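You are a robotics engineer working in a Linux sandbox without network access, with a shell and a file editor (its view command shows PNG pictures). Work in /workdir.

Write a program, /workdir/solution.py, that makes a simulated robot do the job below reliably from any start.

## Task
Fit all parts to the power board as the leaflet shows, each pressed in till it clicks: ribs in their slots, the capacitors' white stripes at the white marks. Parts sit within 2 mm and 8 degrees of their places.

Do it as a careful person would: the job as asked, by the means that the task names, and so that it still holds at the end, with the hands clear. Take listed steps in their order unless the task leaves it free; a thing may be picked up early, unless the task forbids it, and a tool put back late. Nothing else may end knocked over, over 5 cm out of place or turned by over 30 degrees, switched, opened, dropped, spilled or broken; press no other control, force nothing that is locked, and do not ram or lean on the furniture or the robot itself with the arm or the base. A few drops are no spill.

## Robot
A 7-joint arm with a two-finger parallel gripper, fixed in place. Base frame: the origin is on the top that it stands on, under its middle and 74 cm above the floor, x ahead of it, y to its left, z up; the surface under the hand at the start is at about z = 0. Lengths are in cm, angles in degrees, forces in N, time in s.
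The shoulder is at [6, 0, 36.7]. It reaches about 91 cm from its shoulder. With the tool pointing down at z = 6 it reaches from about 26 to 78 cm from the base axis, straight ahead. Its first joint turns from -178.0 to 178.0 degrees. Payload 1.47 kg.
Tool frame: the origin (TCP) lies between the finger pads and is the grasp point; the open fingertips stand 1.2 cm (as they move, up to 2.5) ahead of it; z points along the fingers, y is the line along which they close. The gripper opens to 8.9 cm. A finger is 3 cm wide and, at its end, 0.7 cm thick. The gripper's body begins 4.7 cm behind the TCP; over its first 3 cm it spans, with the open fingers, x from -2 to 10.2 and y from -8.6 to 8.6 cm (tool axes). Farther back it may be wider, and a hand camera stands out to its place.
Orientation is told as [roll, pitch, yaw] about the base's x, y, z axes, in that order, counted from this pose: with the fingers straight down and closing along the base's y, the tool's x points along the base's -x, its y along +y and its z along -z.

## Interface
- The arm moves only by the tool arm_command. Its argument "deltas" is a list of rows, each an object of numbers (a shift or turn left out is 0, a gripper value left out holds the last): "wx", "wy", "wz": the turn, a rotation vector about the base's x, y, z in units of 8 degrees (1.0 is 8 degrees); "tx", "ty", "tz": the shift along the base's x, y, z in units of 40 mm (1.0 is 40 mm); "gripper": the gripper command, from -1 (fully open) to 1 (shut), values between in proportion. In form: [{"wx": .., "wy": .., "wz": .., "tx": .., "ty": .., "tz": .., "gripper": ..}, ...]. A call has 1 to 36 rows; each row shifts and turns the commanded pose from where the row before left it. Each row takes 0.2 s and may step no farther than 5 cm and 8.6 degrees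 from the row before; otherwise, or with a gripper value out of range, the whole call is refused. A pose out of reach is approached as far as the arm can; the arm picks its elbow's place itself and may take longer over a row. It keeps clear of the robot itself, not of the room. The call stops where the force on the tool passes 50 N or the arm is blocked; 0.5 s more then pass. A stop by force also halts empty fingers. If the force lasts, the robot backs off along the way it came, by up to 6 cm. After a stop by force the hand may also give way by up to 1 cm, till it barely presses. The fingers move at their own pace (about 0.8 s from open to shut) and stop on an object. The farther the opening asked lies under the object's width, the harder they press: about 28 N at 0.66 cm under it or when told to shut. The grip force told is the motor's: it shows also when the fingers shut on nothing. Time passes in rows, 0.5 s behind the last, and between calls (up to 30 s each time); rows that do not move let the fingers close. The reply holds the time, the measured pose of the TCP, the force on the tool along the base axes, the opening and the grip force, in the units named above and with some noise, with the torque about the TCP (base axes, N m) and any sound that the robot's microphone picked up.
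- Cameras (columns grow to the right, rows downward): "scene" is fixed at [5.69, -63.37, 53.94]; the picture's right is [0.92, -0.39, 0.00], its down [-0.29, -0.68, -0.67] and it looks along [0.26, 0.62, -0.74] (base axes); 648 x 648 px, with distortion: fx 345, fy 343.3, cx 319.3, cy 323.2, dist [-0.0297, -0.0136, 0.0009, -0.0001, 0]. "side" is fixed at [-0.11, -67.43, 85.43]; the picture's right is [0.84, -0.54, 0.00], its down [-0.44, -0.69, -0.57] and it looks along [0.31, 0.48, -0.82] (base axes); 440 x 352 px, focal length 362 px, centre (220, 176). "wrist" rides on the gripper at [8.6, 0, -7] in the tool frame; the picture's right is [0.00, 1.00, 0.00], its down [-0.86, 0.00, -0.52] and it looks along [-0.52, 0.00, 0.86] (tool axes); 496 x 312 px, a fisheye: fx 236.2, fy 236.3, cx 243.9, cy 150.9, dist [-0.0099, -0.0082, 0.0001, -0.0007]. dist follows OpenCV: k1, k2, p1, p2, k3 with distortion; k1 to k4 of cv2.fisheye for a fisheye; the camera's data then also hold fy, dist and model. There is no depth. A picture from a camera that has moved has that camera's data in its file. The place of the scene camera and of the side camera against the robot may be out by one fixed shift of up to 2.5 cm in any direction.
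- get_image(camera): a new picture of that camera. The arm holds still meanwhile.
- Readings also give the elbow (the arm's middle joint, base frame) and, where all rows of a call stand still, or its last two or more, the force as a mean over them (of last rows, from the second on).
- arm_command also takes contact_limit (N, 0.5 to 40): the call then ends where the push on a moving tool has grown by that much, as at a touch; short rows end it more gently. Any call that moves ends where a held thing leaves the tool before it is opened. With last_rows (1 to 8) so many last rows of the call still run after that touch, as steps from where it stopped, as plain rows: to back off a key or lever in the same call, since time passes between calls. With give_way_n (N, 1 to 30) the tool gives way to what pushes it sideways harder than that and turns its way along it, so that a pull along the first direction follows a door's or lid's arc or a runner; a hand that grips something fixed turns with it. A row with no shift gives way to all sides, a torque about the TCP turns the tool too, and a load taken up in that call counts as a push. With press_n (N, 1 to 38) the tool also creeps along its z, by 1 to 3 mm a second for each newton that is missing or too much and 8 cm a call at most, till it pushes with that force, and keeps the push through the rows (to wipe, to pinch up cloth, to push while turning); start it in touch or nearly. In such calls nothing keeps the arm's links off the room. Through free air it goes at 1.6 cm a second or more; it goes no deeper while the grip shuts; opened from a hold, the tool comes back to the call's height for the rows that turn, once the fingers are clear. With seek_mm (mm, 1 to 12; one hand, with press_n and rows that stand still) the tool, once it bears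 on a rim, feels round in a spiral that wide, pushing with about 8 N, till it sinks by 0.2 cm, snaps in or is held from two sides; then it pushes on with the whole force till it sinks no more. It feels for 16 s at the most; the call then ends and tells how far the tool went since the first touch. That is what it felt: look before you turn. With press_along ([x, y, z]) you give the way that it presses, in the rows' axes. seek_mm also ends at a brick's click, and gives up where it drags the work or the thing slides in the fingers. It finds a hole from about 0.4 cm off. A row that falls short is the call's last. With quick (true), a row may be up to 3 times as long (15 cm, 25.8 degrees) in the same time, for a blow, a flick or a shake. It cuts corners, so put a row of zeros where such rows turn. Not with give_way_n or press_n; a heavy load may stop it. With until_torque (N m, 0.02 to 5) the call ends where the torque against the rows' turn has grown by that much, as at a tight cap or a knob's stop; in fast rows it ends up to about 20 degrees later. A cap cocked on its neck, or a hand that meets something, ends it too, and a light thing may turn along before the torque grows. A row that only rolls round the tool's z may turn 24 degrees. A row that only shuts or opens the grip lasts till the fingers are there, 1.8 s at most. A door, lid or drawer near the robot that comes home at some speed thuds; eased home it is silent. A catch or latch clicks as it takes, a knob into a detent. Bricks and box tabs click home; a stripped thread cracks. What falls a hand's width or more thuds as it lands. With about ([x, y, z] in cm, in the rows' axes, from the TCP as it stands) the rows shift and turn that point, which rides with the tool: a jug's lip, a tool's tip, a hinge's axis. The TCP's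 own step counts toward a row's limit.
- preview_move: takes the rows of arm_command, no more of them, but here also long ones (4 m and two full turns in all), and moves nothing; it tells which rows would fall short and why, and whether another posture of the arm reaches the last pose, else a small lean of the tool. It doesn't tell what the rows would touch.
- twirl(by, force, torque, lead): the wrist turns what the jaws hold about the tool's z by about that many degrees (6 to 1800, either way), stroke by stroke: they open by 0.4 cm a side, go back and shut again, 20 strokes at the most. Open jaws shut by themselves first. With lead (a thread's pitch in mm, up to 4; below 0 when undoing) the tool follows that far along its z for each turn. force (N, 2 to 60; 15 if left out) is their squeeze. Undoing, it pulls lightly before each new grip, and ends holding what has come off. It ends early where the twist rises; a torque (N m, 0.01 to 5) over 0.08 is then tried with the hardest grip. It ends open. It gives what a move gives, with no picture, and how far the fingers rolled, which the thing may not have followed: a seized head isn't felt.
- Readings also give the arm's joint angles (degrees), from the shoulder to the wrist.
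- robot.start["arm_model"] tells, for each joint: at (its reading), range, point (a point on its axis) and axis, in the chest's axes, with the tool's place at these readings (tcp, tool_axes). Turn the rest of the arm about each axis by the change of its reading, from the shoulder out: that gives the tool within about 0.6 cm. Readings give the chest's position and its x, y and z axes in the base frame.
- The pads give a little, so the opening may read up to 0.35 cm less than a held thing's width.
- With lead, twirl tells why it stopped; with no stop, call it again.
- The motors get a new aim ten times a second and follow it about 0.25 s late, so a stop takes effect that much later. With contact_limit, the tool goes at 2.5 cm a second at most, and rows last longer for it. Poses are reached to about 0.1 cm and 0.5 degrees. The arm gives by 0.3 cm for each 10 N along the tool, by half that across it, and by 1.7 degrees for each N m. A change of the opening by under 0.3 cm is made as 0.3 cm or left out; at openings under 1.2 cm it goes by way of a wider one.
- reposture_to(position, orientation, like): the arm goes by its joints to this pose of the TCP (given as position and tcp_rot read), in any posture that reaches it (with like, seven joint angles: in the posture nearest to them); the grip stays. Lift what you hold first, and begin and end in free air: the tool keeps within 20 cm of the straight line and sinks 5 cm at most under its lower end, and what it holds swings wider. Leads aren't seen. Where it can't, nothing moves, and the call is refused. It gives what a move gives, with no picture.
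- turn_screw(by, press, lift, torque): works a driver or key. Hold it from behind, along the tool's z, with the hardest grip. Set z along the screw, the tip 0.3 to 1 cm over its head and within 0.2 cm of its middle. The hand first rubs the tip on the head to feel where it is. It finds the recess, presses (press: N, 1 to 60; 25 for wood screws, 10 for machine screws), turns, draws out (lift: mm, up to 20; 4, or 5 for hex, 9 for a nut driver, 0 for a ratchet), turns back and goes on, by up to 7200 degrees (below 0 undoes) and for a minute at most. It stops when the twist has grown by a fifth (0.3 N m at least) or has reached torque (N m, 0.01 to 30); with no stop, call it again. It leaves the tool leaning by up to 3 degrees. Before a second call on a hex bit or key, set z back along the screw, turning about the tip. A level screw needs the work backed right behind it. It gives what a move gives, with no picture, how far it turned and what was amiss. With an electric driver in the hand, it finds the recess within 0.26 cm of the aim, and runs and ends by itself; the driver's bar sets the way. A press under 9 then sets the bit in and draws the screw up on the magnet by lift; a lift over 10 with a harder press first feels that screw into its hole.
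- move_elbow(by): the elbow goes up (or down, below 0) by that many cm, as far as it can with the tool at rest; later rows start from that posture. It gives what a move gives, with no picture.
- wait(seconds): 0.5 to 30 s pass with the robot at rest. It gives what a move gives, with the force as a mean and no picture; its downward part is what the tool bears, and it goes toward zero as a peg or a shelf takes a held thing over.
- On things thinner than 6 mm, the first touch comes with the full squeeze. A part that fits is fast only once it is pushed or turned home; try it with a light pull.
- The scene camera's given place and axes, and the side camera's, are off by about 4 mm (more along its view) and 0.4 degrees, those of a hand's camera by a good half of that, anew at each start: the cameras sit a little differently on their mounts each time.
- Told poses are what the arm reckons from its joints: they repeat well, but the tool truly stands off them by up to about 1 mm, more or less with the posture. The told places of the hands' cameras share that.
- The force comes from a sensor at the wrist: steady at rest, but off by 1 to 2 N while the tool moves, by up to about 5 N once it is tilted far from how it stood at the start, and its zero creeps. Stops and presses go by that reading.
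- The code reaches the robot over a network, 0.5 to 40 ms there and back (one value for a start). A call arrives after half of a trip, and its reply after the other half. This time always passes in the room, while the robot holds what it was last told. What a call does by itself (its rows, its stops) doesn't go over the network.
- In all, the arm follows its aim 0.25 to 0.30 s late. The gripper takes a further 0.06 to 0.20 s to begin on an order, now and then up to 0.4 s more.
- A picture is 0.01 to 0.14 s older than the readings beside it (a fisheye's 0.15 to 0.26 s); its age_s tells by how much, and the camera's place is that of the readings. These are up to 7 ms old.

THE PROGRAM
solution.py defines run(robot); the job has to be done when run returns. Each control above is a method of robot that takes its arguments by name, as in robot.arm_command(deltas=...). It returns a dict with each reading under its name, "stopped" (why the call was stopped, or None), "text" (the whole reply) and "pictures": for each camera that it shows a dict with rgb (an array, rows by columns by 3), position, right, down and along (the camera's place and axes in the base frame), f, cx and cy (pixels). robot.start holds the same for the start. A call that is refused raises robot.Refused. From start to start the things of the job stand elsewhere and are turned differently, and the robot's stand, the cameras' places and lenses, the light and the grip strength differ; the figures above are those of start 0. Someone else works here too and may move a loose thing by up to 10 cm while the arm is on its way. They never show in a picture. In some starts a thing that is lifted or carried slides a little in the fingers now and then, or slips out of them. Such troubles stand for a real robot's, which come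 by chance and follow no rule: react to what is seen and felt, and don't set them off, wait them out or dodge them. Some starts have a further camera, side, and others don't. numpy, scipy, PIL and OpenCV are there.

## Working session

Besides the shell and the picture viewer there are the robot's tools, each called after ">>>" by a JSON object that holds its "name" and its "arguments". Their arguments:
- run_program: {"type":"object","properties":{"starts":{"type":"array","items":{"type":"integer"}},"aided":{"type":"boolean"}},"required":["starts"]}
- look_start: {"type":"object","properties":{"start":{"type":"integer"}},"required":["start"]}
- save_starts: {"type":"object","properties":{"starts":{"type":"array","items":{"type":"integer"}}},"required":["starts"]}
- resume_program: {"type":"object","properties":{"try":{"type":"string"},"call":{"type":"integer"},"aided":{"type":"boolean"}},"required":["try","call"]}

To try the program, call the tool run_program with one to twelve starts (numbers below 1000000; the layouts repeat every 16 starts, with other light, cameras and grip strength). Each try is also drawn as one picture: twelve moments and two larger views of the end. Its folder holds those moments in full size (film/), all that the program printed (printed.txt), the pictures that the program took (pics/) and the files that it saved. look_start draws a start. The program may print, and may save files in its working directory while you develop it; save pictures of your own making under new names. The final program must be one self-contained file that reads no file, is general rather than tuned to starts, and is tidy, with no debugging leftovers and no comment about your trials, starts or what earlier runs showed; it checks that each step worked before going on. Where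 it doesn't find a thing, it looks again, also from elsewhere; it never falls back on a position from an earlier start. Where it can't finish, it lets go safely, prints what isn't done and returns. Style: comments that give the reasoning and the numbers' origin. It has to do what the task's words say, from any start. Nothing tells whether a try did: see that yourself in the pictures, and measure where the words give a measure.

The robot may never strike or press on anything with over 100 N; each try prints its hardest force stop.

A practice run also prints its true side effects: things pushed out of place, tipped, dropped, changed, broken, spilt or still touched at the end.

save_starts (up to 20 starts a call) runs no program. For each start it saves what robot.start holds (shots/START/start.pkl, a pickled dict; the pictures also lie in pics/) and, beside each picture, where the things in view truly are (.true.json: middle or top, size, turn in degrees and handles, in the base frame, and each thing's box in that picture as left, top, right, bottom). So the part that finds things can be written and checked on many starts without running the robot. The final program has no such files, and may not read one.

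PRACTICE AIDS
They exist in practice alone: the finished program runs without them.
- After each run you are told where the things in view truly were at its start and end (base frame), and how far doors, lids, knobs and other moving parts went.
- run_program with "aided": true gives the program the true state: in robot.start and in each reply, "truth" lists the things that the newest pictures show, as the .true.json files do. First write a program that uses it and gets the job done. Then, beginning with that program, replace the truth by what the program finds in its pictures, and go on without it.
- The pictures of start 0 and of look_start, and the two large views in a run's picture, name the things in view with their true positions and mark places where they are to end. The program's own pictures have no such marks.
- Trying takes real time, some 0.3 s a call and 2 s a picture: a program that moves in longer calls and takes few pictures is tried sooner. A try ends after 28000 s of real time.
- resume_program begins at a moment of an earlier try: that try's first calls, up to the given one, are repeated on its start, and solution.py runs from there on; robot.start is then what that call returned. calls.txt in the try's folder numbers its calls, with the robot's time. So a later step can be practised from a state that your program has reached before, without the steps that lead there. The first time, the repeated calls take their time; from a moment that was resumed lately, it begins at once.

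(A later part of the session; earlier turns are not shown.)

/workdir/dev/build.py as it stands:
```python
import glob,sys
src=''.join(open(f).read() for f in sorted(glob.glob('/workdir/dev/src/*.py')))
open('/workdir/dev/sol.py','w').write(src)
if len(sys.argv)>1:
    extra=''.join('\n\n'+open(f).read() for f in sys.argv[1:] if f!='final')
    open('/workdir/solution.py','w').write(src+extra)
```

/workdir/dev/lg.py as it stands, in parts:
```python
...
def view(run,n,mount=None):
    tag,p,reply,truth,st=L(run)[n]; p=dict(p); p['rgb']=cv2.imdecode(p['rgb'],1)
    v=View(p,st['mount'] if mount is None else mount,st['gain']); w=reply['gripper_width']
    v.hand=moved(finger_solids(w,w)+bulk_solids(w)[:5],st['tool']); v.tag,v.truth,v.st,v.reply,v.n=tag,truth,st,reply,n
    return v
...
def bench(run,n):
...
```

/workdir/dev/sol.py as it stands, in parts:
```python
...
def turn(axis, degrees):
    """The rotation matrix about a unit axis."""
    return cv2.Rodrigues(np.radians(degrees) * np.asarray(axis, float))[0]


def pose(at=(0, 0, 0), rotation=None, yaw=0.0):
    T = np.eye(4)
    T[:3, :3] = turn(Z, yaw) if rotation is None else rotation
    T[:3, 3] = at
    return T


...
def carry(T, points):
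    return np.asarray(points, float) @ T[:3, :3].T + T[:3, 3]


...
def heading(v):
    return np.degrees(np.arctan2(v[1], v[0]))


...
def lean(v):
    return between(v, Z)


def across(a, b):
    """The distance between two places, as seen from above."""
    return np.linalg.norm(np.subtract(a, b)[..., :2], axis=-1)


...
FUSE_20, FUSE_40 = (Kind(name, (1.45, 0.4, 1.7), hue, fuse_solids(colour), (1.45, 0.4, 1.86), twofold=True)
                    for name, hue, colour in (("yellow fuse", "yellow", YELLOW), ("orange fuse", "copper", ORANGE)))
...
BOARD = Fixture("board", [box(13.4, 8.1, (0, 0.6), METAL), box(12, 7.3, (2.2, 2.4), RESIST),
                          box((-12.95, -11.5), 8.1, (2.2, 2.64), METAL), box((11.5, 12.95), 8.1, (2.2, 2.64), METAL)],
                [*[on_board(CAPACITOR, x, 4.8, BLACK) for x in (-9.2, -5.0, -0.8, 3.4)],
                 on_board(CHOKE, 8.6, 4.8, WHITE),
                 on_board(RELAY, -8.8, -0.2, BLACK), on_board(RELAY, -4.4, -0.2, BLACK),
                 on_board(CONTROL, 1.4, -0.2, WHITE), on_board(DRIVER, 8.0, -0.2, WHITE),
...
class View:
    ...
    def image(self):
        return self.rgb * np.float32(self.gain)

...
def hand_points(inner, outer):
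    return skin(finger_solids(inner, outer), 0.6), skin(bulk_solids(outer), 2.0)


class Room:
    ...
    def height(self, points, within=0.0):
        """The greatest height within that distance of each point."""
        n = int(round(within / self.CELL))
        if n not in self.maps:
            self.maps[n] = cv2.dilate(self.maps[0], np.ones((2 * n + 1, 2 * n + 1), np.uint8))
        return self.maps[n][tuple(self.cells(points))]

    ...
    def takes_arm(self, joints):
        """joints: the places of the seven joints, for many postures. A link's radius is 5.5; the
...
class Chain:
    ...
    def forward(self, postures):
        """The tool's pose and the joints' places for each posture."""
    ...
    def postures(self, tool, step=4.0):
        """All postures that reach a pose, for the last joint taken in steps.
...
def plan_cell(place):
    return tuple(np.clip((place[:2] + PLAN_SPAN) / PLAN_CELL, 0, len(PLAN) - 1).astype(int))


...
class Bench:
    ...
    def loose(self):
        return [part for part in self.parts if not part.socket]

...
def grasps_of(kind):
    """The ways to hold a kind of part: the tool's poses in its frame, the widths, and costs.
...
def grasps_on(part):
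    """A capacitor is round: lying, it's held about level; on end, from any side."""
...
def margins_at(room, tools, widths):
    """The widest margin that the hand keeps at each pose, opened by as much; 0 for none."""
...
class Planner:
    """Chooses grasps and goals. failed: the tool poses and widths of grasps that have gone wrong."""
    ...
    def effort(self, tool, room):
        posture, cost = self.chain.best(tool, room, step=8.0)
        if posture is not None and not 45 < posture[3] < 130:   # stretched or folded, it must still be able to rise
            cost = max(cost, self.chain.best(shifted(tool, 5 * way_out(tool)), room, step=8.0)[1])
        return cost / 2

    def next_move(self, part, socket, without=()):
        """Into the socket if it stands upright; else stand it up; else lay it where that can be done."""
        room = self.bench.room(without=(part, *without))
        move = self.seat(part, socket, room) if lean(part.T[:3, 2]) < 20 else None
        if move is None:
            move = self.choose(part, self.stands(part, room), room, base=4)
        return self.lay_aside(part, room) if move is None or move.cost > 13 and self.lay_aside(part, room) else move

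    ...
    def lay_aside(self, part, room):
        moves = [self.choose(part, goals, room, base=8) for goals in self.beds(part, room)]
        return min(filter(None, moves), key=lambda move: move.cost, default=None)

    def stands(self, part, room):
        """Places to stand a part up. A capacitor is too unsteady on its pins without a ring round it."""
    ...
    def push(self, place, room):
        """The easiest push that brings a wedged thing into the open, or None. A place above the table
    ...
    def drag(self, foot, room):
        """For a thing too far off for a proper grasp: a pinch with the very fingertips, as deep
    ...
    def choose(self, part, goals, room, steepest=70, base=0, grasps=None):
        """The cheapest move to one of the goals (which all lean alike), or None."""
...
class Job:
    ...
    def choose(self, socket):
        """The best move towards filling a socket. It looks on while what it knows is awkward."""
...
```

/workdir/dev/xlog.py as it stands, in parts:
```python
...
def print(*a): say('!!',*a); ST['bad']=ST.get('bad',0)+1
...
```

```bash
cd /workdir/dev; cat xchaos.py; cat t148.py; cat t88.py
```

```text
# practice only: let go of parts on purpose over the blocks and the board, to exercise the recovery
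CH=np.random.default_rng(int(time.time())); DROPPED={}
_take=Hand.take
def _ctake(s,move):
    _take(s,move); kind=move.part.kind; a=s.arm
    quota={FUSE_20:1,FUSE_40:3,SHORT:1,LONG:1,RELAY:1,CONTROL:0,DRIVER:0,CHOKE:0,CAPACITOR:0}[kind]
    key=(kind,sum(p.kind is kind and bool(p.socket) for p in s.bench.parts))
    if not move.goal.final or key in DROPPED or key[1]>=quota: return
    DROPPED[key]=1
    at=(move.part.T if kind in FUSES and CH.random()<.55 else move.goal.T)
    d=turn(Z,CH.uniform(0,360))@X*CH.uniform(1.5,5); room=s.bench.room()
    T=shifted(at,d); T[2,3]=max(room.height(T[:3,3],2.5),at[2,3])+kind.half[2]+CH.uniform(1.5,4)
    try: a.travel(T@inverse(s.hold),room)
    except Trouble as t: say('chaos: no way',t); return
    say('CHAOS DROP',kind.name,T[:3,3]); a.set_opening(a.width+1.5); a.set_opening(0)
    raise Trouble('dropped on purpose')
Hand.take=_ctake
from t147 import *
import collections
D=pickle.load(open('drops.pkl','rb')); sel=[int(a) for a in sys.argv[2:]] or range(int(sys.argv[1]),len(D),2)
for i in sel:
    s,k,fx,T=D[i]; b,p=state(s,k); p.T=T; j=Job.__new__(Job); j.bench=b; j.planner=P=Planner(b); so=BOARD.sockets[k]; t0=time.time()
    m=P.next_move(p,so); r='move' if m else 'room' if j.make_room([p],so) else None
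    if not r:
        rm=b.room(without=[p]); sl=P.push(T[:3,3]*[1,1,0],rm) or P.push(T[:3,3],rm); r='push%s,%.1f'%('OFF' if rm.height(sl.end)==0 else 'ON',across(sl.end,T[:3,3])) if sl else 'NONE'
    print(i,s,k,p.kind.name[:8].replace(' ','_'),fx,r,'z %.1f tilt %.0f'%(T[2,3],lean(T[:3,2])),'%.0fs'%(time.time()-t0),flush=True)
from lg import *
import lg,json,glob,sys,time,os
RUNS={0:'016_start16',1:'017_start17',2:'015_start2',3:'017_start19',4:'015_start4',5:'016_start21',6:'014_start6',7:'015_start7',8:'015_start8',9:'017_start25',10:'017_start26',11:'016_start27',12:'017_start28',13:'017_start29',14:'016_start30',15:'017_start31'}
def base(s):
    f='/workdir/dev/b88_%d.pkl'%s
    if not os.path.exists(f):
        run=RUNS[s]; Lg=L(run); n=next(i for i,e in enumerate(Lg) if len(e[4]['places'])==3 and 'grasp' in e[0])
        b=bench(run,n); pickle.dump(({k.name:T for k,T in b.places.items()},[(x.T,x.half) for x in b.leaflets],b.wall[0].T,b.bare,b.table,b.clutter),open(f,'wb')); lg._c.clear()
    pl,lf,wall,bare,table,clutter=pickle.load(open(f,'rb'))
    a=Arm(Fake(0)); b=Bench(a,Eye(a)); b.places={f:pl[f.name] for f in(BOARD,RING_BLOCK,CARD_BLOCK)}
    b.leaflets=[Solid(T,h,WHITE) for T,h in lf]; b.wall=[Solid(wall,(110,4,45),WHITE)]; b.bare,b.table,b.clutter=bare,table,clutter
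    seen=[]
    for fn in glob.glob('/workdir/shots/%d/pics/*.true.json'%s):
        t=json.load(open(fn)); t=t if isinstance(t,list) else t.get('things',t)
        for x in t:
            if x['name'] in KN and all(across(x['centre'],c)>1 for c in seen):
                seen.append(x['centre']); k=KN[x['name']]; R=turn(Z,x['yaw'])@turn(X,x['tilt'] if x['tilt']>3 else 0)
                b.parts.append(Part(k,pose(np.array(x['centre'])-R@(0,.1*(k.rib is not None),0),R),True)); b.clutter[across(PLAN,x['centre'])<5]=0
    return b
if __name__=='__main__':
  for s in map(int,sys.argv[1:]):
    b=base(s); P=Planner(b); o=[]; t0=time.time()
    for so in BOARD.sockets:
        if so.kind in (CONTROL,DRIVER,FUSE_20,FUSE_40): ps=[p for p in b.loose() if p.kind is so.kind][:1]; ms=[]
        else: ps=[p for p in b.loose() if p.kind is so.kind]; ms=[m for m in (P.next_move(p,so) for p in ps) if m]
        if not ps: o.append('MISSING'); continue
        if ms: m=min(ms,key=lambda m:m.cost); p=m.part; o.append('%s %.0f%s'%(p.kind.name[:3],m.cost,'F' if m.goal.final else 'U' if m.goal.T[2,2]>.9 else 'L'))
        else:
            p=ps[0]
            if so.kind not in (CONTROL,DRIVER,FUSE_20,FUSE_40): o.append('%s NONE%s shove %s'%(p.kind.name[:3],p.T[:2,3].round(),bool(P.push(p.T[:3,3]*[1,1,0],b.room(without=[p])))))
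        p.T=b.places[BOARD]@so.seat; p.socket=so
    print(s,len(b.parts),' | '.join(o),'%.0fs'%(time.time()-t0),flush=True)
```

```bash
cd /workdir; sed -n 283,293p runs/032_start100/log.txt | cut -c1-200; sed -n 310,320p runs/032_start100/log.txt | cut -c1-200; echo; grep -n "TAKE\|!!\|CHAOS\|SLIDE" runs/032_start113/log.txt | tail -52 | cut -c1-150
```

```text
2959   took w 0.80 grip 28
2968 CHAOS DROP orange fuse [ 37.3  -31.47  11.48]
2970 !! orange fuse: dropped on purpose
2970   let go at [ 37.34 -31.48  11.45] f [-1. -1.  0.]
3022 EXAMINE [ 37. -31.   3.] #363-368 orang? ERR[-0.05 -0.01 -0.01] tilt 90/90 yaw 0 []
3022 TAKE orange fuse at [ 39. -31.   5.] cost 10.8 w 2.9 mg 0.40 lean 0->0 table[ 49. -16.] lying
3030   hover #369 moved [-0.02 -0.04 -0.  ] ERR[-0.07 -0.05 -0.01] tilt 90/90 yaw 0
3034   took w 2.88 grip 27
3039   hold #370 sh 0.29 e 0.74 tip 1 gain 0.99 d [ 0.03  0.04 -0.  ] ERR[ 0.02 -0.01 -0.03] tilt 90/90 yaw -0 
3042   touch f [ 0. -0. -0.] off [-0.04 -0.01 -0.02] 
3042   let go at [ 48.96 -16.01   0.38] f [-1. -1.  0.]
3105   let go at [ 43.41 -29.32  10.59] f [-1. -1.  1.]
3118 EXAMINE [ 43. -29.   3.] #374-376  []
3133 EXAMINE [ 49. -16.   0.] #377-379 orang ERR[0.01 0.01 0.01] tilt 90/90 yaw -1 []
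3133 TAKE orange fuse at [ 49. -16.   0.] cost 10.4 w 2.9 mg 0.40 lean 0->0 table[ 49. -16.] lying
3141   hover #380 moved [0.02 0.06 0.  ] ERR[0.03 0.07 0.01] tilt 90/90 yaw -1
3145   took w 2.88 grip 27
3148   hold #381 sh 0.32 e 0.74 tip 2 gain 1.00 d [0.05 0.07 0.  ] ERR[-0.01 -0.04 -0.09] tilt 90/90 yaw 0 
3152   touch f [-0. -0.  0.] off [-0.03  0.01 -0.04] 
3152   let go at [ 48.97 -15.99   0.36] f [-1. -1.  1.]
3166 EXAMINE [ 49. -16.   0.] #382-384 orang ERR[0.02 0.   0.01] tilt 90/90 yaw -1 []
3166 TAKE orange fuse at [ 49. -16.   0.] cost 10.4 w 2.9 mg 0.40 lean 0->0 table[ 49. -16.] lying

258:1716 !! orange fuse: dropped on purpose
262:1754 TAKE orange fuse at [  4. -45.   3.] cost 4.3 w 2.9 mg 0.60 lean 0->0 board FINAL
275:1826 TAKE orange fuse at [  6. -39.   3.] cost 4.2 w 2.9 mg 0.60 lean 0->0 board FINAL
278:1839 CHAOS DROP orange fuse [  7.49 -43.19   7.68]
279:1841 !! orange fuse: dropped on purpose
283:1882 TAKE orange fuse at [  6. -53.   0.] cost 12.5 w 2.9 mg 0.25 lean 0->0 table[ -8. -34.] lying
290:1925 TAKE orange fuse at [ -8. -34.   0.] cost 12.0 w 2.9 mg 0.40 lean 0->0 table[-12. -34.] lying
297:1964 TAKE orange fuse at [-12. -34.   0.] cost 11.0 w 2.9 mg 0.25 lean 60->30 table[-12. -34.] up
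303:2004 TAKE orange fuse at [-12. -34.   2.] cost 4.3 w 0.8 mg 0.60 lean 0->0 board FINAL
304:2009 !! orange fuse: it isn't where it was
306:2020 TAKE orange fuse at [-10. -35.   0.] cost 11.8 w 2.9 mg 0.40 lean 0->0 table[-12. -34.] lying
313:2062 TAKE orange fuse at [-11. -34.   0.] cost 11.1 w 2.9 mg 0.25 lean 60->30 table[-12. -34.] up
320:2102 TAKE orange fuse at [-12. -34.   2.] cost 4.4 w 0.8 mg 0.60 lean 0->0 board FINAL
321:2107 !! orange fuse: it isn't where it was
323:2119 TAKE orange fuse at [-13. -33.   0.] cost 11.9 w 2.9 mg 0.40 lean 0->0 table[-12. -34.] lying
330:2169 TAKE orange fuse at [-12. -34.   0.] cost 11.1 w 2.9 mg 0.25 lean 60->30 table[-12. -34.] up
336:2208 TAKE orange fuse at [-12. -34.   2.] cost 4.4 w 0.8 mg 0.60 lean 0->0 board FINAL
337:2214 !! orange fuse: it isn't where it was
339:2225 TAKE orange fuse at [-10. -34.   0.] cost 11.7 w 2.9 mg 0.40 lean 0->0 table[-12. -34.] lying
346:2264 TAKE orange fuse at [-12. -35.   0.] cost 10.9 w 2.9 mg 0.25 lean 60->30 table[-12. -34.] up
352:2301 TAKE orange fuse at [-12. -34.   2.] cost 4.2 w 0.8 mg 0.60 lean 0->0 board FINAL
353:2306 !! orange fuse: it isn't where it was
355:2317 TAKE orange fuse at [-13. -34.   0.] cost 11.6 w 2.9 mg 0.40 lean 0->0 table[-12. -34.] lying
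362:2365 TAKE orange fuse at [-11. -35.   0.] cost 10.9 w 2.9 mg 0.25 lean 60->30 table[-12. -34.] up
368:2401 TAKE orange fuse at [-12. -34.   2.] cost 4.2 w 0.8 mg 0.60 lean 0->0 board FINAL
369:2407 !! orange fuse: it isn't where it was
371:2419 TAKE orange fuse at [-10. -35.   0.] cost 11.6 w 2.9 mg 0.40 lean 0->0 table[-12. -34.] lying
378:2452 TAKE orange fuse at [-11. -35.   0.] cost 11.0 w 2.9 mg 0.25 lean 60->30 table[-12. -34.] up
385:2492 TAKE orange fuse at [-12. -34.   2.] cost 4.2 w 0.8 mg 0.60 lean 0->0 board FINAL
386:2496 !! orange fuse: it isn't where it was
388:2508 !! GIVEN UP the orange fuse can't be fitted
390:2516 TAKE orange fuse at [-13. -34.   0.] cost 11.6 w 2.9 mg 0.40 lean 0->0 table[-12. -34.] lying
397:2555 TAKE orange fuse at [-12. -35.   0.] cost 11.0 w 2.9 mg 0.25 lean 60->30 table[-12. -34.] up
403:2590 TAKE orange fuse at [-12. -34.   2.] cost 4.4 w 0.8 mg 0.60 lean 0->0 board FINAL
417:2705 TAKE short terminal block at [ 11. -15.   1.] cost 11.4 w 2.2 mg 0.25 lean 45->45 table[ -8. -34.] up
423:2748 TAKE short terminal block at [ -8. -34.   2.] cost 3.7 w 2.2 mg 0.60 lean 0->0 board FINAL
426:2771 CHAOS DROP short terminal block [ 23.66 -20.62  11.58]
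427:2774 !! short terminal block: dropped on purpose
432:2867 !! short terminal block: the fingers can't get at it
434:2896 !! short terminal block: the fingers can't get at it
436:2922 !! short terminal block: the fingers can't get at it
438:2948 !! short terminal block: the fingers can't get at it
439:2948 !! GIVEN UP the short terminal block can't be fitted
441:2955 TAKE long terminal block at [ 27. -35.   1.] cost 12.6 w 3.2 mg 0.60 lean 2->15 table[ -8. -34.] lying
448:3011 TAKE long terminal block at [ -8. -35.   1.] cost 10.5 w 3.2 mg 0.40 lean 30->60 table[ -4. -28.] up
454:3049 TAKE long terminal block at [ -4. -28.   2.] cost 4.4 w 3.2 mg 0.60 lean 0->0 board FINAL
457:3073 CHAOS DROP long terminal block [ 17.06 -29.77  11.72]
458:3076 !! long terminal block: dropped on purpose
462:3150 TAKE long terminal block at [ 11. -24.   1.] cost 14.5 w 3.2 mg 0.25 lean 8->15 table[ -8. -34.] lying
469:3211 TAKE long terminal block at [ -8. -35.   1.] cost 10.6 w 3.2 mg 0.40 lean 30->60 table[ -4. -28.] up
475:3248 TAKE long terminal block at [ -4. -28.   2.] cost 4.5 w 3.2 mg 0.60 lean 0->0 board FINAL
499:3313 !! All parts are fitted.
```

```bash
cd /workdir; grep -h "TAKE.*fuse" runs/0[12]*/log.txt | grep -v FINAL | cut -c1-150 | head -50; cat dev/t147.py
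```

```text
1484 TAKE orange fuse at [ 26. -34.   2.] cost 17.7 w 0.1 mg 0.60 lean 60->30 table[46. 22.] lying
1520 TAKE orange fuse at [ 26. -34.   2.] cost 18.6 w 0.1 mg 0.60 lean 30->60 table[46. 22.] lying
1554 TAKE orange fuse at [ 26. -34.   2.] cost 19.4 w 0.1 mg 0.60 lean 60->30 table[46. 22.] lying
1595 TAKE orange fuse at [ 26. -34.   2.] cost 20.6 w 0.1 mg 0.60 lean 30->60 table[46. 22.] lying
1628 TAKE orange fuse at [ 26. -34.   2.] cost 21.3 w 0.1 mg 0.60 lean 60->30 table[46. 22.] lying
1667 TAKE orange fuse at [ 26. -34.   2.] cost 22.5 w 0.1 mg 0.60 lean 30->60 table[46. 22.] lying
1700 TAKE orange fuse at [ 26. -34.   2.] cost 23.3 w 0.1 mg 0.60 lean 60->30 table[46. 22.] lying
1737 TAKE orange fuse at [ 26. -34.   2.] cost 24.5 w 0.1 mg 0.60 lean 30->60 table[46. 22.] lying
1771 TAKE orange fuse at [ 26. -34.   2.] cost 25.3 w 0.1 mg 0.60 lean 60->30 table[46. 22.] lying
1808 TAKE orange fuse at [ 26. -34.   2.] cost 25.6 w 0.8 mg 0.60 lean 30->60 table[46. 22.] lying
1864 TAKE orange fuse at [46. 21.  1.] cost 7.8 w 0.8 mg 0.60 lean 45->45 table[49. 27.] up
1890 TAKE orange fuse at [46. 21.  1.] cost 7.8 w 0.8 mg 0.60 lean 45->45 table[49. 27.] up
1919 TAKE orange fuse at [46. 21.  1.] cost 7.8 w 0.8 mg 0.60 lean 45->45 table[49. 27.] up
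1946 TAKE orange fuse at [48. 21.  1.] cost 8.2 w 0.8 mg 0.60 lean 60->30 table[49. 27.] up
1991 TAKE orange fuse at [49. 27.  2.] cost 14.1 w 0.8 mg 0.60 lean 30->60 table[49. 27.] lying
2038 TAKE orange fuse at [50. 26.  1.] cost 7.6 w 0.8 mg 0.60 lean 60->30 table[49. 27.] up
2087 TAKE orange fuse at [49. 27.  2.] cost 14.1 w 0.8 mg 0.60 lean 30->60 table[49. 27.] lying
2134 TAKE orange fuse at [50. 26.  1.] cost 7.6 w 0.8 mg 0.60 lean 60->30 table[49. 27.] up
2176 TAKE orange fuse at [50. 25.  0.] cost 12.2 w 2.9 mg 0.25 lean 60->30 table[49. 27.] up
1606 TAKE orange fuse at [ 31. -23.   0.] cost 14.9 w 2.9 mg 0.25 lean 6->0 table[52. -6.] lying
1650 TAKE orange fuse at [51. -8.  0.] cost 10.8 w 2.9 mg 0.40 lean 0->0 table[52. -6.] lying
1696 TAKE orange fuse at [52. -6.  0.] cost 10.0 w 2.9 mg 0.25 lean 60->30 table[52. -6.] up
1766 TAKE orange fuse at [53. -6.  0.] cost 10.7 w 2.9 mg 0.40 lean 0->0 table[52. -6.] lying
1802 TAKE orange fuse at [52. -8.  0.] cost 10.8 w 2.9 mg 0.40 lean 0->0 table[52. -6.] lying
1847 TAKE orange fuse at [51. -8.  0.] cost 11.2 w 2.9 mg 0.60 lean 0->0 table[52. -6.] lying
1890 TAKE orange fuse at [51. -6.  0.] cost 11.2 w 2.9 mg 0.60 lean 0->0 table[52. -6.] lying
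1921 TAKE orange fuse at [51. -6.  0.] cost 10.0 w 2.9 mg 0.25 lean 60->30 table[52. -6.] up
# rest poses of dropped parts on the fixtures (quasi-static descent over the height map) -> drops.pkl
from t88 import *
rng=np.random.default_rng(1)
def state(s,k):
    "bench with sockets < k filled; gives it and a part for socket k taken out of it"
    b=base(s); mine=None
    for i,so in enumerate(BOARD.sockets[:k+1]):
        ps=[p for p in b.loose() if p.kind is so.kind]
        if not ps: return None,None
        if i<k: ps[0].T=b.places[BOARD]@so.seat; ps[0].socket=so
        else: mine=ps[0]
    return b,mine
def rest(kind,room,xy):
    pts=skin(kind.solids,0.25); R=Rotation.random(random_state=rng).as_matrix(); xy=np.array(xy,float)
    def z(xy,R):
        q=pts@R.T+[*xy,0]; return (room.height(q)-q[:,2]).max()
    h=z(xy,R)
    for i in range(2500):
        f=rng.choice([1,.3]); R2=Rotation.from_rotvec(rng.normal(size=3)*.05*f).as_matrix()@R; xy2=xy+rng.normal(size=2)*.06*f
        h2=z(xy2,R2)
        if h2<h-0.25*np.linalg.norm(xy2-xy)-1e-4: xy,R,h=xy2,R2,h2
    return pose((*xy,h),R)
if __name__=='__main__':
  out=[]
  while len(out)<160:
    s=int(rng.choice([0,1,2,3,5,8,9,11,12,13])); k=int(rng.integers(15)); b,p=state(s,k)
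    if b is None: continue
    home=CARD_BLOCK if 7<=k<13 else RING_BLOCK if k<7 else BOARD
    fx=BOARD if rng.random()<.55 else home
    half=(12,7) if fx is BOARD else (6,8.5)
    room=Room(sum([moved(f.solids,T) for f,T in b.places.items()]+[moved(q.kind.solids,q.T) for q in b.parts if q is not p],[]))
    T=rest(p.kind,room,carry(b.places[fx],(*(rng.uniform(-1,1,2)*half),0))[:2])
    out.append((s,k,fx.name[-5:],T))
  pickle.dump(out,open('drops.pkl','wb'))
```

```bash
cd /workdir/dev; python3 build.py >/dev/null; cat > t160.py <<'E'
from lg import *
import sys,time
def dm(m):
    if not m: return None
    t0,t1=m.part.T@m.G,m.goal.T@m.G
    return 'cost %.1f w %.1f mg %.2f lean %.0f->%.0f %s %s %s goalcost %.1f'%(m.cost,m.width,m.margin,lean(-t0[:3,2]),lean(-t1[:3,2]),m.goal.fixture.name[-10:] if m.goal.fixture else 'table',m.goal.T[:3,3].round(0),'FINAL' if m.goal.final else 'up' if m.goal.T[2,2]>.9 else 'lying yaw %.0f'%heading(m.goal.T[:3,2]),m.goal.cost)
if __name__=='__main__':
  for run,n in (('032_start100',380),('032_start100',383)):
    b=bench(run,n); P=Planner(b)
    p=[p for p in b.loose() if p.kind is FUSE_40][0]; print(p.T.round(2),heading(p.T[:3,2]))
    room=b.room(without=[p])
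    print('stand',dm(P.choose(p,P.stands(p,room),room,base=4)))
    print('aside',dm(P.lay_aside(p,room)))
    G,w,c=grasps_on(p); tools=p.T@G; l0=lean(-tools[:,:3,2]); l1=lean(-G[:,:3,2]); ok=(l0<70)&(l1<70)&(np.abs(tools[:,2,1])<.65)
    mg=margins_at(room,tools[ok],w[ok])
    for t,ww,cc,a,bb,m in zip(tools[ok],w[ok],c[ok],l0[ok],l1[ok],mg):
        if m>0: print('  w %.1f c %.1f lean %.0f->%.0f mg %.2f effort %.1f'%(ww,cc,a,bb,m,P.effort(t,room)),t[:3,3]-p.T[:3,3])
    break
E
python3 t160.py
```

```text
[[ -0.49  -0.74  -0.46  45.72]
 [  0.26   0.39  -0.89 -35.32]
 [  0.83  -0.56  -0.     1.41]
 [  0.     0.     0.     1.  ]] -117.61387521544519
stand None
aside None
```

```bash
cd /workdir/dev; sed -i 's/p=\[p for p in b.loose() if p.kind is FUSE_40\]\[0\]/p=min(b.loose(),key=lambda p:across(p.T[:3,3],(49,-16,0)))/' t160.py; python3 t160.py
```

```text
[[  1.    -0.    -0.01  49.01]
 [ -0.01  -0.    -1.   -15.99]
 [  0.     1.    -0.     0.41]
 [  0.     0.     0.     1.  ]] -90.83421602444888
stand None
aside cost 10.4 w 2.9 mg 0.40 lean 0->0 table [ 49. -16.   0.] lying yaw -90 goalcost 0.6
  w 2.9 c 2.8 lean 30->60 mg 0.10 effort 0.2 [-0.002 -0.158  2.672]
  w 2.9 c 2.8 lean 30->60 mg 0.10 effort 0.1 [-0.002 -0.158  2.672]
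```

```bash
cd /workdir/dev; cat > t161.py <<'E'
from lg import *
for kind in (FUSE_40,):
  T=pose((0,0,kind.half[1]),turn(X,90))
  G,w,c=grasps_of(kind); tools=T@G; l0=lean(-tools[:,:3,2]); l1=lean(-G[:,:3,2]); ok=(l0<70)&(l1<80)&(np.abs(tools[:,2,1])<.65)
  for t,g,ww,cc,a,bb in list(zip(tools[ok],G[ok],w[ok],c[ok],l0[ok],l1[ok]))[::2]:
    low=carry(t,hand_points(ww,ww+.8)[0])[:,2].min(); low2=carry(g,hand_points(ww,ww+.8)[0])[:,2].min()
    if low>0.05: print('w %.1f c %.1f lean %.0f->%.0f lowest lying %.2f; upright, over the rim %.2f'%(ww,cc,a,bb,low,low2+kind.half[2]-kind.depth))
E
python3 t161.py
```

```text
w 2.9 c 3.6 lean 15->75 lowest lying 0.19; upright, over the rim -0.32
w 2.9 c 3.8 lean 15->75 lowest lying 0.34; upright, over the rim -0.90
w 2.9 c 1.8 lean 15->75 lowest lying 0.15; upright, over the rim -0.95
w 2.9 c 2.5 lean 15->75 lowest lying 0.30; upright, over the rim -1.53
w 2.9 c 1.5 lean 15->75 lowest lying 0.11; upright, over the rim -1.58
w 2.9 c 1.9 lean 15->75 lowest lying 0.26; upright, over the rim -2.16
w 2.9 c 1.8 lean 15->75 lowest lying 0.07; upright, over the rim -2.21
w 2.9 c 4.2 lean 15->75 lowest lying 0.42; upright, over the rim -2.74
w 2.9 c 2.9 lean 15->75 lowest lying 0.23; upright, over the rim -2.79
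w 2.9 c 2.5 lean 30->60 lowest lying 0.08; upright, over the rim -1.21
w 2.9 c 2.8 lean 30->60 lowest lying 0.16; upright, over the rim -2.55
w 2.9 c 3.0 lean 45->45 lowest lying 0.12; upright, over the rim -1.29
w 2.9 c 2.9 lean 45->45 lowest lying 0.12; upright, over the rim -2.14
w 2.9 c 3.2 lean 60->30 lowest lying 0.07; upright, over the rim -0.43
w 2.9 c 3.0 lean 60->30 lowest lying 0.19; upright, over the rim -1.42
w 2.9 c 2.4 lean 60->30 lowest lying 0.09; upright, over the rim -1.60
```

```bash
cd /workdir; grep -n "TAKE\|!!\|CHAOS\|SLIDE\|slid to\|EXAM" runs/032_start108/log.txt | tail -62 | cut -c1-190 | awk 'NR<8 || NR>26'
```

```text
263:2692   slid to [32.31 23.82  8.8 ]
264:2702 EXAMINE [27. 25.  2.] #366-368 yello ERR[-0.06 -0.09  0.02] tilt 87/87 yaw -1 []
265:2702 SLIDE [32.84 24.11  2.65][180.   0.  90.] [28.44 24.11  2.65] 0
266:2731   slid to [32.43 24.08  8.64]
267:2746 EXAMINE [26. 25.  2.] #369-371  []
268:2746 SLIDE [32.2  24.06  2.63][180.   0.  90.] [28.6  24.06  2.63] 0
269:2777   slid to [32.16 23.77  8.74]
291:3148 EXAMINE [24. 35.  2.] #413-415  []
292:3148 SLIDE [23.92 35.87  4.23][180.   0.  -0.] [23.92 43.07  4.23] 0
293:3166   slid to [23.9  42.09 10.28]
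294:3192 EXAMINE [24. 45.  2.] #416-418  []
295:3192 SLIDE [23.93 35.8   4.23][180.   0.  -0.] [23.93 43.    4.23] 0
296:3210   slid to [23.93 42.01 10.26]
297:3236 EXAMINE [24. 45.  2.] #419-421  []
298:3236 SLIDE [23.98 35.85  4.23][180.   0.  -0.] [23.98 43.05  4.23] 0
299:3254   slid to [24.02 42.02 10.21]
300:3280 EXAMINE [24. 45.  2.] #422-424  []
301:3280 SLIDE [23.9  35.87  4.23][180.   0.  -0.] [23.9  43.07  4.23] 0
302:3297   slid to [23.93 42.11 10.23]
303:3323 EXAMINE [24. 45.  2.] #425-427  []
304:3323 SLIDE [23.89 35.85  4.23][180.   0.  -0.] [23.89 43.05  4.23] 0
305:3341   slid to [23.91 42.05 10.28]
306:3367 EXAMINE [24. 45.  2.] #428-430  []
307:3384 EXAMINE [24. 40.  1.] #431-433 yello ERR[ 0.03 -0.01 -0.03] tilt 107/107 yaw 0 []
308:3384 !! yellow fuse: the fingers can't get at it
309:3384 SLIDE [23.93 35.89  4.23][180.   0.  -0.] [23.93 43.09  4.23] 0
310:3407   slid to [23.91 42.06 10.23]
311:3433 EXAMINE [24. 45.  2.] #434-436  []
312:3433 SLIDE [23.93 35.85  4.23][180.   0.  -0.] [23.93 43.05  4.23] 0
313:3450   slid to [23.88 42.   10.26]
314:3476 EXAMINE [24. 45.  2.] #437-439  []
315:3476 SLIDE [23.92 35.87  4.23][180.   0.  -0.] [23.92 43.07  4.23] 0
316:3493   slid to [23.94 42.09 10.23]
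317:3521 EXAMINE [24. 45.  2.] #440-442  []
318:3521 SLIDE [23.59 43.98  3.58][-161.6   -8.    -1.3] [23.59 36.78  3.58] 0
319:3540   slid to [23.57 37.78  9.63]
320:3554 EXAMINE [24. 35.  2.] #443-445  []
321:3554 SLIDE [23.95 35.75  4.23][180.   0.  -0.] [23.95 42.95  4.23] 0
322:3573   slid to [24.   41.97 10.24]
323:3599 EXAMINE [24. 45.  2.] #446-448  []
324:3599 SLIDE [23.9  35.76  4.23][180.   0.  -0.] [23.9  42.96  4.23] 0
325:3617   slid to [23.88 41.99 10.31]
326:3643 EXAMINE [24. 45.  2.] #449-451  []
```

```bash
cd /workdir; awk '$1>=380 && $1<=800' runs/032_start114/log.txt | cut -c1-220; head -1 runs/032_start114/log.txt | cut -c1-500
```

```text
 382   stripe #42 turned 2.1 ERR[-0.12 -0.02 -0.02] tilt 0/1 yaw -1
 382 SOCKET 2 capacitor real 417
 382 TAKE capacitor at [ 48. -47.   2.] cost 12.8 w 4.6 mg 0.40 lean 0->0 table[ 44. -18.] lying
 390   hover #43 moved [ 0.04  0.09 -0.  ] ERR[-0.21  0.03  0.  ] tilt 90/90 yaw 1
 394   took w 4.47 grip 25
 407   hold #44 sh 0.25 e 0.78 tip 2 gain 1.01 d [-0.02 -0.   -0.  ] ERR[-0.05  0.08  0.06] tilt 90/90 yaw -0 
 410   touch f [ 0. -0.  1.] off [-0.01  0.01  0.02] 
 410   let go at [ 44.49 -17.99   1.51] f [ 0. -0.  1.]
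 424 EXAMINE [ 44. -18.   1.] #45-47 capac ERR[-0.04  0.09 -0.07] tilt 90/90 yaw -1 []
 424 TAKE capacitor at [ 44. -18.   1.] cost 7.7 w 2.9 mg 0.60 lean 60->30 ring nests up
 436   hover #48 moved [ 0.03  0.02 -0.  ] ERR[-0.02  0.11 -0.07] tilt 90/90 yaw -1
 441   took w 2.96 grip 28
 448    STOP the held thing left the tool; the commanded pose is now the measured one fill/set_down/enter/approach/travel/<genexpr>/swing
 448 !! capacitor: the held thing left the tool; the commanded pose is now the measured one
 448   let go at [ 47.79 -25.96   4.79] f [0. 1. 0.]
 464 EXAMINE [ 48. -26.   2.] #49-51 capac ERR[-0.13  0.01  0.02] tilt 90/90 yaw 0 []
 485 EXAMINE [ 46. -24.   2.] #52-54 capac ERR[-0.11  0.01 -0.01] tilt 90/90 yaw 0 []
 485 TAKE capacitor at [ 46. -24.   1.] cost 8.0 w 2.9 mg 0.60 lean 60->30 ring nests up
 503   hover #55 moved [-0.01  0.08 -0.  ] ERR[-0.12  0.09 -0.01] tilt 90/90 yaw 0
 508   took w 2.99 grip 28
 521   hold #56 sh 0.37 e 0.71 tip 2 gain 1.00 d [-0.02  0.   -0.  ] ERR[-0.03 -0.09  0.11] tilt 0/2 yaw -81 
 521   socket d [-0.23  0.16] e 0.50
 526   touch f [ 0. -0.  0.] off [-0.06 -0.03  0.65] 
 526   let go at [ 50.13 -38.86   4.05] f [ 0.  0. -0.]
 546   stripe #60 turned 3.1 ERR[-0.15  0.04 -0.02] tilt 11/10 yaw 1
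 546 EXAMINE [ 50. -39.   3.] #57-60 capac ERR[-0.15  0.04 -0.02] tilt 11/10 yaw 1 []
 546 TAKE capacitor at [ 50. -39.   3.] cost 1.2 w 2.9 mg 0.60 lean 11->0 board FINAL
 558   hover #61 moved [-0.04 -0.03  0.  ] ERR[-0.19  0.01 -0.02] tilt 11/10 yaw 1
 563   took w 2.96 grip 29
 577   hold #62 sh 0.39 e 0.78 tip 2 gain 0.97 d [ 0.09  0.08 -0.  ] ERR[0.09 0.05 0.03] tilt 0/0 yaw 1 
 577   socket d [0.   0.01] e 0.48
 582   touch f [ 0. -0. -1.] off [ 0.01 -0.06  1.01] 
 584   press f [-0.  2. 10.] off [ 0.13 -0.03  0.45] 
 589     heard: snap
 590   bear  9@0.62 15@0.59 15@0.26 0@0.25 side N 2 drift 0.04 rot 0.7
 590   let go at [ 31.8  -38.89   5.  ] f [1. 1. 1.]
 600   stripe #63 turned 3.0 ERR[-0.12  0.   -0.11] tilt 0/1 yaw -2
 600 SOCKET 3 capacitor real 598
 628 EXAMINE [ 48. -52.   1.] #64-66  [('bla', 0.55)]
 656 EXAMINE [ 46. -58.   1.] #67-69 capac ERR[-0.19 -0.04  0.01] tilt 90/90 yaw 0 []
 656 !! capacitor: the fingers can't get at it
 688 EXAMINE [ 46. -58.   2.] #70-72 capac ERR[-0.18 -0.06 -0.  ] tilt 90/90 yaw 0 [('bla', 0.37)]
 688 !! capacitor: the fingers can't get at it
 732 EXAMINE [ 46. -58.   1.] #73-75 capac ERR[-0.16  0.02 -0.  ] tilt 90/90 yaw 0 [('bla', 0.37)]
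 732 !! capacitor: the fingers can't get at it
 780 EXAMINE [ 46. -58.   1.] #76-78 capac ERR[-0.2  -0.04  0.  ] tilt 90/90 yaw 0 | relay? ERR[  6.89 -33.43  -1.46] tilt 104/88 yaw 99 []
 780 !! capacitor: the fingers can't get at it
 780 !! GIVEN UP the capacitor can't be fitted
 791 SOCKET 4 ring choke real 771
 115 SURVEY #16 mount [ 0.05  0.16 -0.18][-0.4  0.   0.1] ['[ 30.89 -34.09  -0.  ][ -0.   -0.2 179.7]', '[  4.63 -25.92  -0.  ][  0.    0.  152.7]', '[ 54.67 -32.83  -0.  ][  0.    0.  179.5]'] leaf ['[ 20.32 -60.56  13.25][  0.    0.  172.9]', '[-34.77 -62.64  13.25][  0.    0.  179.9]'] ['rel', 'con', 'sho?', 'dri', 'ora', 'ora', 'yel', 'ora'] real 172
```

```bash
cd /workdir/dev; awk '$1>=0 && $1<=382' ../runs/032_start114/log.txt | grep "TAKE\|EXAM\|!!\|let go" | cut -c1-200; cat > t162.py <<'E'
from t160 import *
run='032_start114'
M([view(run,n).image.clip(0,255).astype(np.uint8)[...,::-1] for n in (64,67,68,69)])
b=bench(run,70); P=Planner(b)
print([(p.kind.name,p.T[:3,3].round(1),round(heading(p.T[:3,2]))) for p in b.loose()],[(x.hue,x.place,x.real) for x in b.blobs if x.real])
p=min(b.loose(),key=lambda p:across(p.T[:3,3],(46,-58,0)))
room=b.room(without=[p]); print(b.wall[0].T[:3,3],b.table[plan_cell(p.T[:3,3])],b.clutter[plan_cell(p.T[:3,3])],room.height(p.T[:3,3],0),room.height(p.T[:3,3],3),room.height(p.T[:3,3],6))
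print(dm(P.next_move(p,BOARD.sockets[3])))
G,w,c=grasps_on(p); tools=p.T@G; l0=lean(-tools[:,:3,2]); ok=(l0<70)&(np.abs(tools[:,2,1])<.65)
mg=margins_at(room,tools[ok],w[ok]); print(len(mg),(mg>0).sum())
import collections
print(collections.Counter((round(l),round(P.effort(t,room),0)) for t,l in zip(tools[ok][mg>0][::5],l0[ok][mg>0][::5])))
E
python3 t162.py
```

```text
 131 EXAMINE [ 49. -48.   2.] #16-18 capac ERR[-0.25 -0.06  0.  ] tilt 90/90 yaw 1 []
 156 EXAMINE [ 54. -18.   2.] #19-21 capac ERR[-0.12 -0.11 -0.02] tilt 90/90 yaw -89 []
 156 TAKE capacitor at [ 54. -18.   1.] cost 7.8 w 2.9 mg 0.60 lean 30->60 ring nests up
 189   let go at [ 54.63 -39.01   3.5 ] f [ 1. -0.  1.]
 213 EXAMINE [ 55. -39.   3.] #24-27 capac ERR[-0.19 -0.04 -0.02] tilt 0/0 yaw -0 []
 213 TAKE capacitor at [ 54. -39.   3.] cost 0.9 w 2.9 mg 0.60 lean 0->0 board FINAL
 251   let go at [ 40.1  -38.91   4.93] f [ 3. -2.  2.]
 274 EXAMINE [ 65. -42.   2.] #31-33 capac ERR[-0.15 -0.01 -0.04] tilt 90/90 yaw 87 []
 274 TAKE capacitor at [ 65. -43.   1.] cost 9.4 w 2.9 mg 0.25 lean 30->60 ring nests up
 306   let go at [ 54.52 -38.87   3.66] f [ 0. -0.  1.]
 331 EXAMINE [ 54. -39.   3.] #36-39 capac ERR[-0.15  0.03 -0.  ] tilt 0/0 yaw 0 []
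 331 TAKE capacitor at [ 54. -39.   3.] cost 0.9 w 2.9 mg 0.60 lean 0->0 board FINAL
 373   let go at [ 35.9  -38.87   4.74] f [ 2. -2.  3.]
 382 TAKE capacitor at [ 48. -47.   2.] cost 12.8 w 4.6 mg 0.40 lean 0->0 table[ 44. -18.] lying
[('relay', array([ -8.6, -23.5,   1.8]), -54), ('control card', array([ -1.1, -30.1,   3.2]), 46), ('short terminal block', array([ -3.5, -25. ,   1.2]), 175), ('driver card', array([  4.6, -33. ,   3.2]), 37), ('orange fuse', array([  6.5, -29.2,   2.6]), 173), ('orange fuse', array([  8.4, -25.5,   2.6]), -119), ('yellow fuse', array([  0.8, -26.3,   2.6]), -43), ('orange fuse', array([  2.6, -22.8,   2.6]), -25), ('capacitor', array([ 45.5, -58. ,   1.5]), -96)] [('black', array([ 37.288, -24.461,   1.6  ]), np.True_), ('black', array([ 36.305, -24.453,   1.6  ]), np.True_), ('green', array([ 22.505, -18.453,   1.   ]), np.True_), ('black', array([ 35.105, -14.253,   1.   ]), np.True_), ('black', array([-17.695, -23.253,   1.6  ]), np.True_), ('copper', array([ 62.705, -51.453,   1.6  ]), np.True_), ('copper', array([ -9.895, -31.653,   1.6  ]), np.True_), ('copper', array([-12.895, -31.053,   1.   ]), np.True_), ('black', array([-21.295, -23.253,   1.6  ]), np.True_), ('yellow', array([-13.495, -40.053,   4.   ]), np.True_), ('black', array([-17.695, -53.853,   1.   ]), np.True_), ('yellow', array([-16.495, -39.453,   2.2  ]), np.True_), ('copper', array([-18.895, -31.053,   1.6  ]), np.True_), ('red', array([-20.695, -29.853,   1.   ]), np.True_)]
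[ 31.214 -70.153  45.   ] 1 0.0 0.0 0.0 26.5094
None
6324 51
Counter({(20, inf): 3, (30, inf): 2, (15, inf): 2, (25, inf): 2, (35, inf): 1, (10, inf): 1})
```

View /workdir/v/m.png

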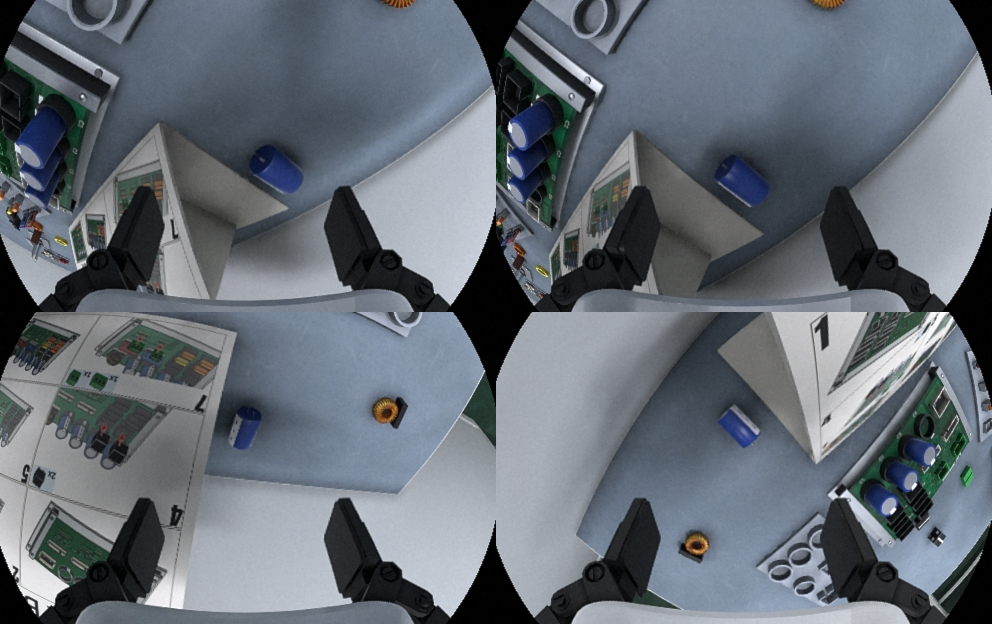

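```bash
cd /workdir/dev; cat > t163.py <<'E'
from t160 import *
run='032_start114'; last=None
for n,e in enumerate(L(run)[:70]):
    c=[tuple(np.round(t['centre'][:2])) for t in e[3] if t['name']=='capacitor' and t['centre'][1]<-44]
    if c and c!=last: print(n,round(e[2]['time_s']),c); last=c
b=bench(run,70); P=Planner(b)
p=min(b.loose(),key=lambda p:across(p.T[:3,3],(46,-58,0)))
room=b.room(without=[p]); ch=P.chain
G,w,c=grasps_on(p); tools=p.T@G; l0=lean(-tools[:,:3,2]); ok=(l0<70)&(np.abs(tools[:,2,1])<.65)
mg=margins_at(room,tools[ok],w[ok])
for t,ww,m in list(zip(tools[ok][mg>0],w[ok][mg>0],mg[mg>0]))[::6]:
    q=ch.postures(t,4.0); print('lean %.0f az %.0f w %.1f mg %.2f postures %d'%(lean(-t[:3,2]),heading(t[:3,2]),ww,m,len(q)),end=' ')
    if len(q):
        j=ch.forward(q)[1]; print('ok',room.takes_arm(j).sum(),'wrist',j[len(j)//2,4].round(),j[len(j)//2,6].round(),'h',room.height(j[len(j)//2,[4,6]],5.5))
    else: print()
print([(s.T[:3,3].round(1),s.half) for s in b.leaflets[:2]])
print([t for t in L(run)[69][3] if 'leaf' in t['name']])
print('drag',P.drag(p.T[:3,3]*[1,1,0],room),'push',P.push(p.T[:3,3]*[1,1,0],room))
E
python3 t163.py; grep -n "LEAFLET" -A3 src/40_find.py | head -30
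```

```text
0 2 [(np.float64(49.0), np.float64(-52.0)), (np.float64(49.0), np.float64(-47.0))]
43 390 [(np.float64(46.0), np.float64(-58.0)), (np.float64(49.0), np.float64(-47.0))]
44 407 [(np.float64(46.0), np.float64(-58.0))]
lean 30 az 174 w 4.6 mg 0.10 postures 0 
lean 30 az 174 w 5.0 mg 0.10 postures 0 
lean 15 az 174 w 4.6 mg 0.10 postures 0 
lean 15 az 174 w 4.6 mg 0.10 postures 0 
lean 20 az 174 w 4.6 mg 0.10 postures 0 
lean 20 az 174 w 4.6 mg 0.10 postures 0 
lean 25 az 174 w 4.6 mg 0.10 postures 0 
lean 25 az 174 w 5.0 mg 0.10 postures 0 
lean 10 az 174 w 4.6 mg 0.10 postures 0 
[(array([ 21.5, -51.3,  13.2]), array([21.  , 14.85,  0.15])), (array([ 20.3, -60.6,  13.2]), array([21.  ,  3.15, 13.25]))]
[{'name': 'power board leaflet', 'centre': [20.8, -53.9, 13.3], 'size': [42.0, 19.3, 26.5], 'yaw': 172.0, 'tilt': 0, 'foot_top_z': [0.0, 26.5]}]
drag None push None
118:LEAFLET_FACE = pose(rotation=turn(X, 63.2))
119:LEAFLET = [box(21, (0, 29.7), (-0.3, 0), WHITE).placed(LEAFLET_FACE), box(21, (13, 19.3), (0, 26.5), WHITE)]
120-
121-
122-def find_leaflets(views, board):
--
127:    points = carry(LEAFLET_FACE, inner + outer)
128-    whites = []
129-    for view in views:
130-        r, g, b = np.moveaxis(view.image, -1, 0)
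```

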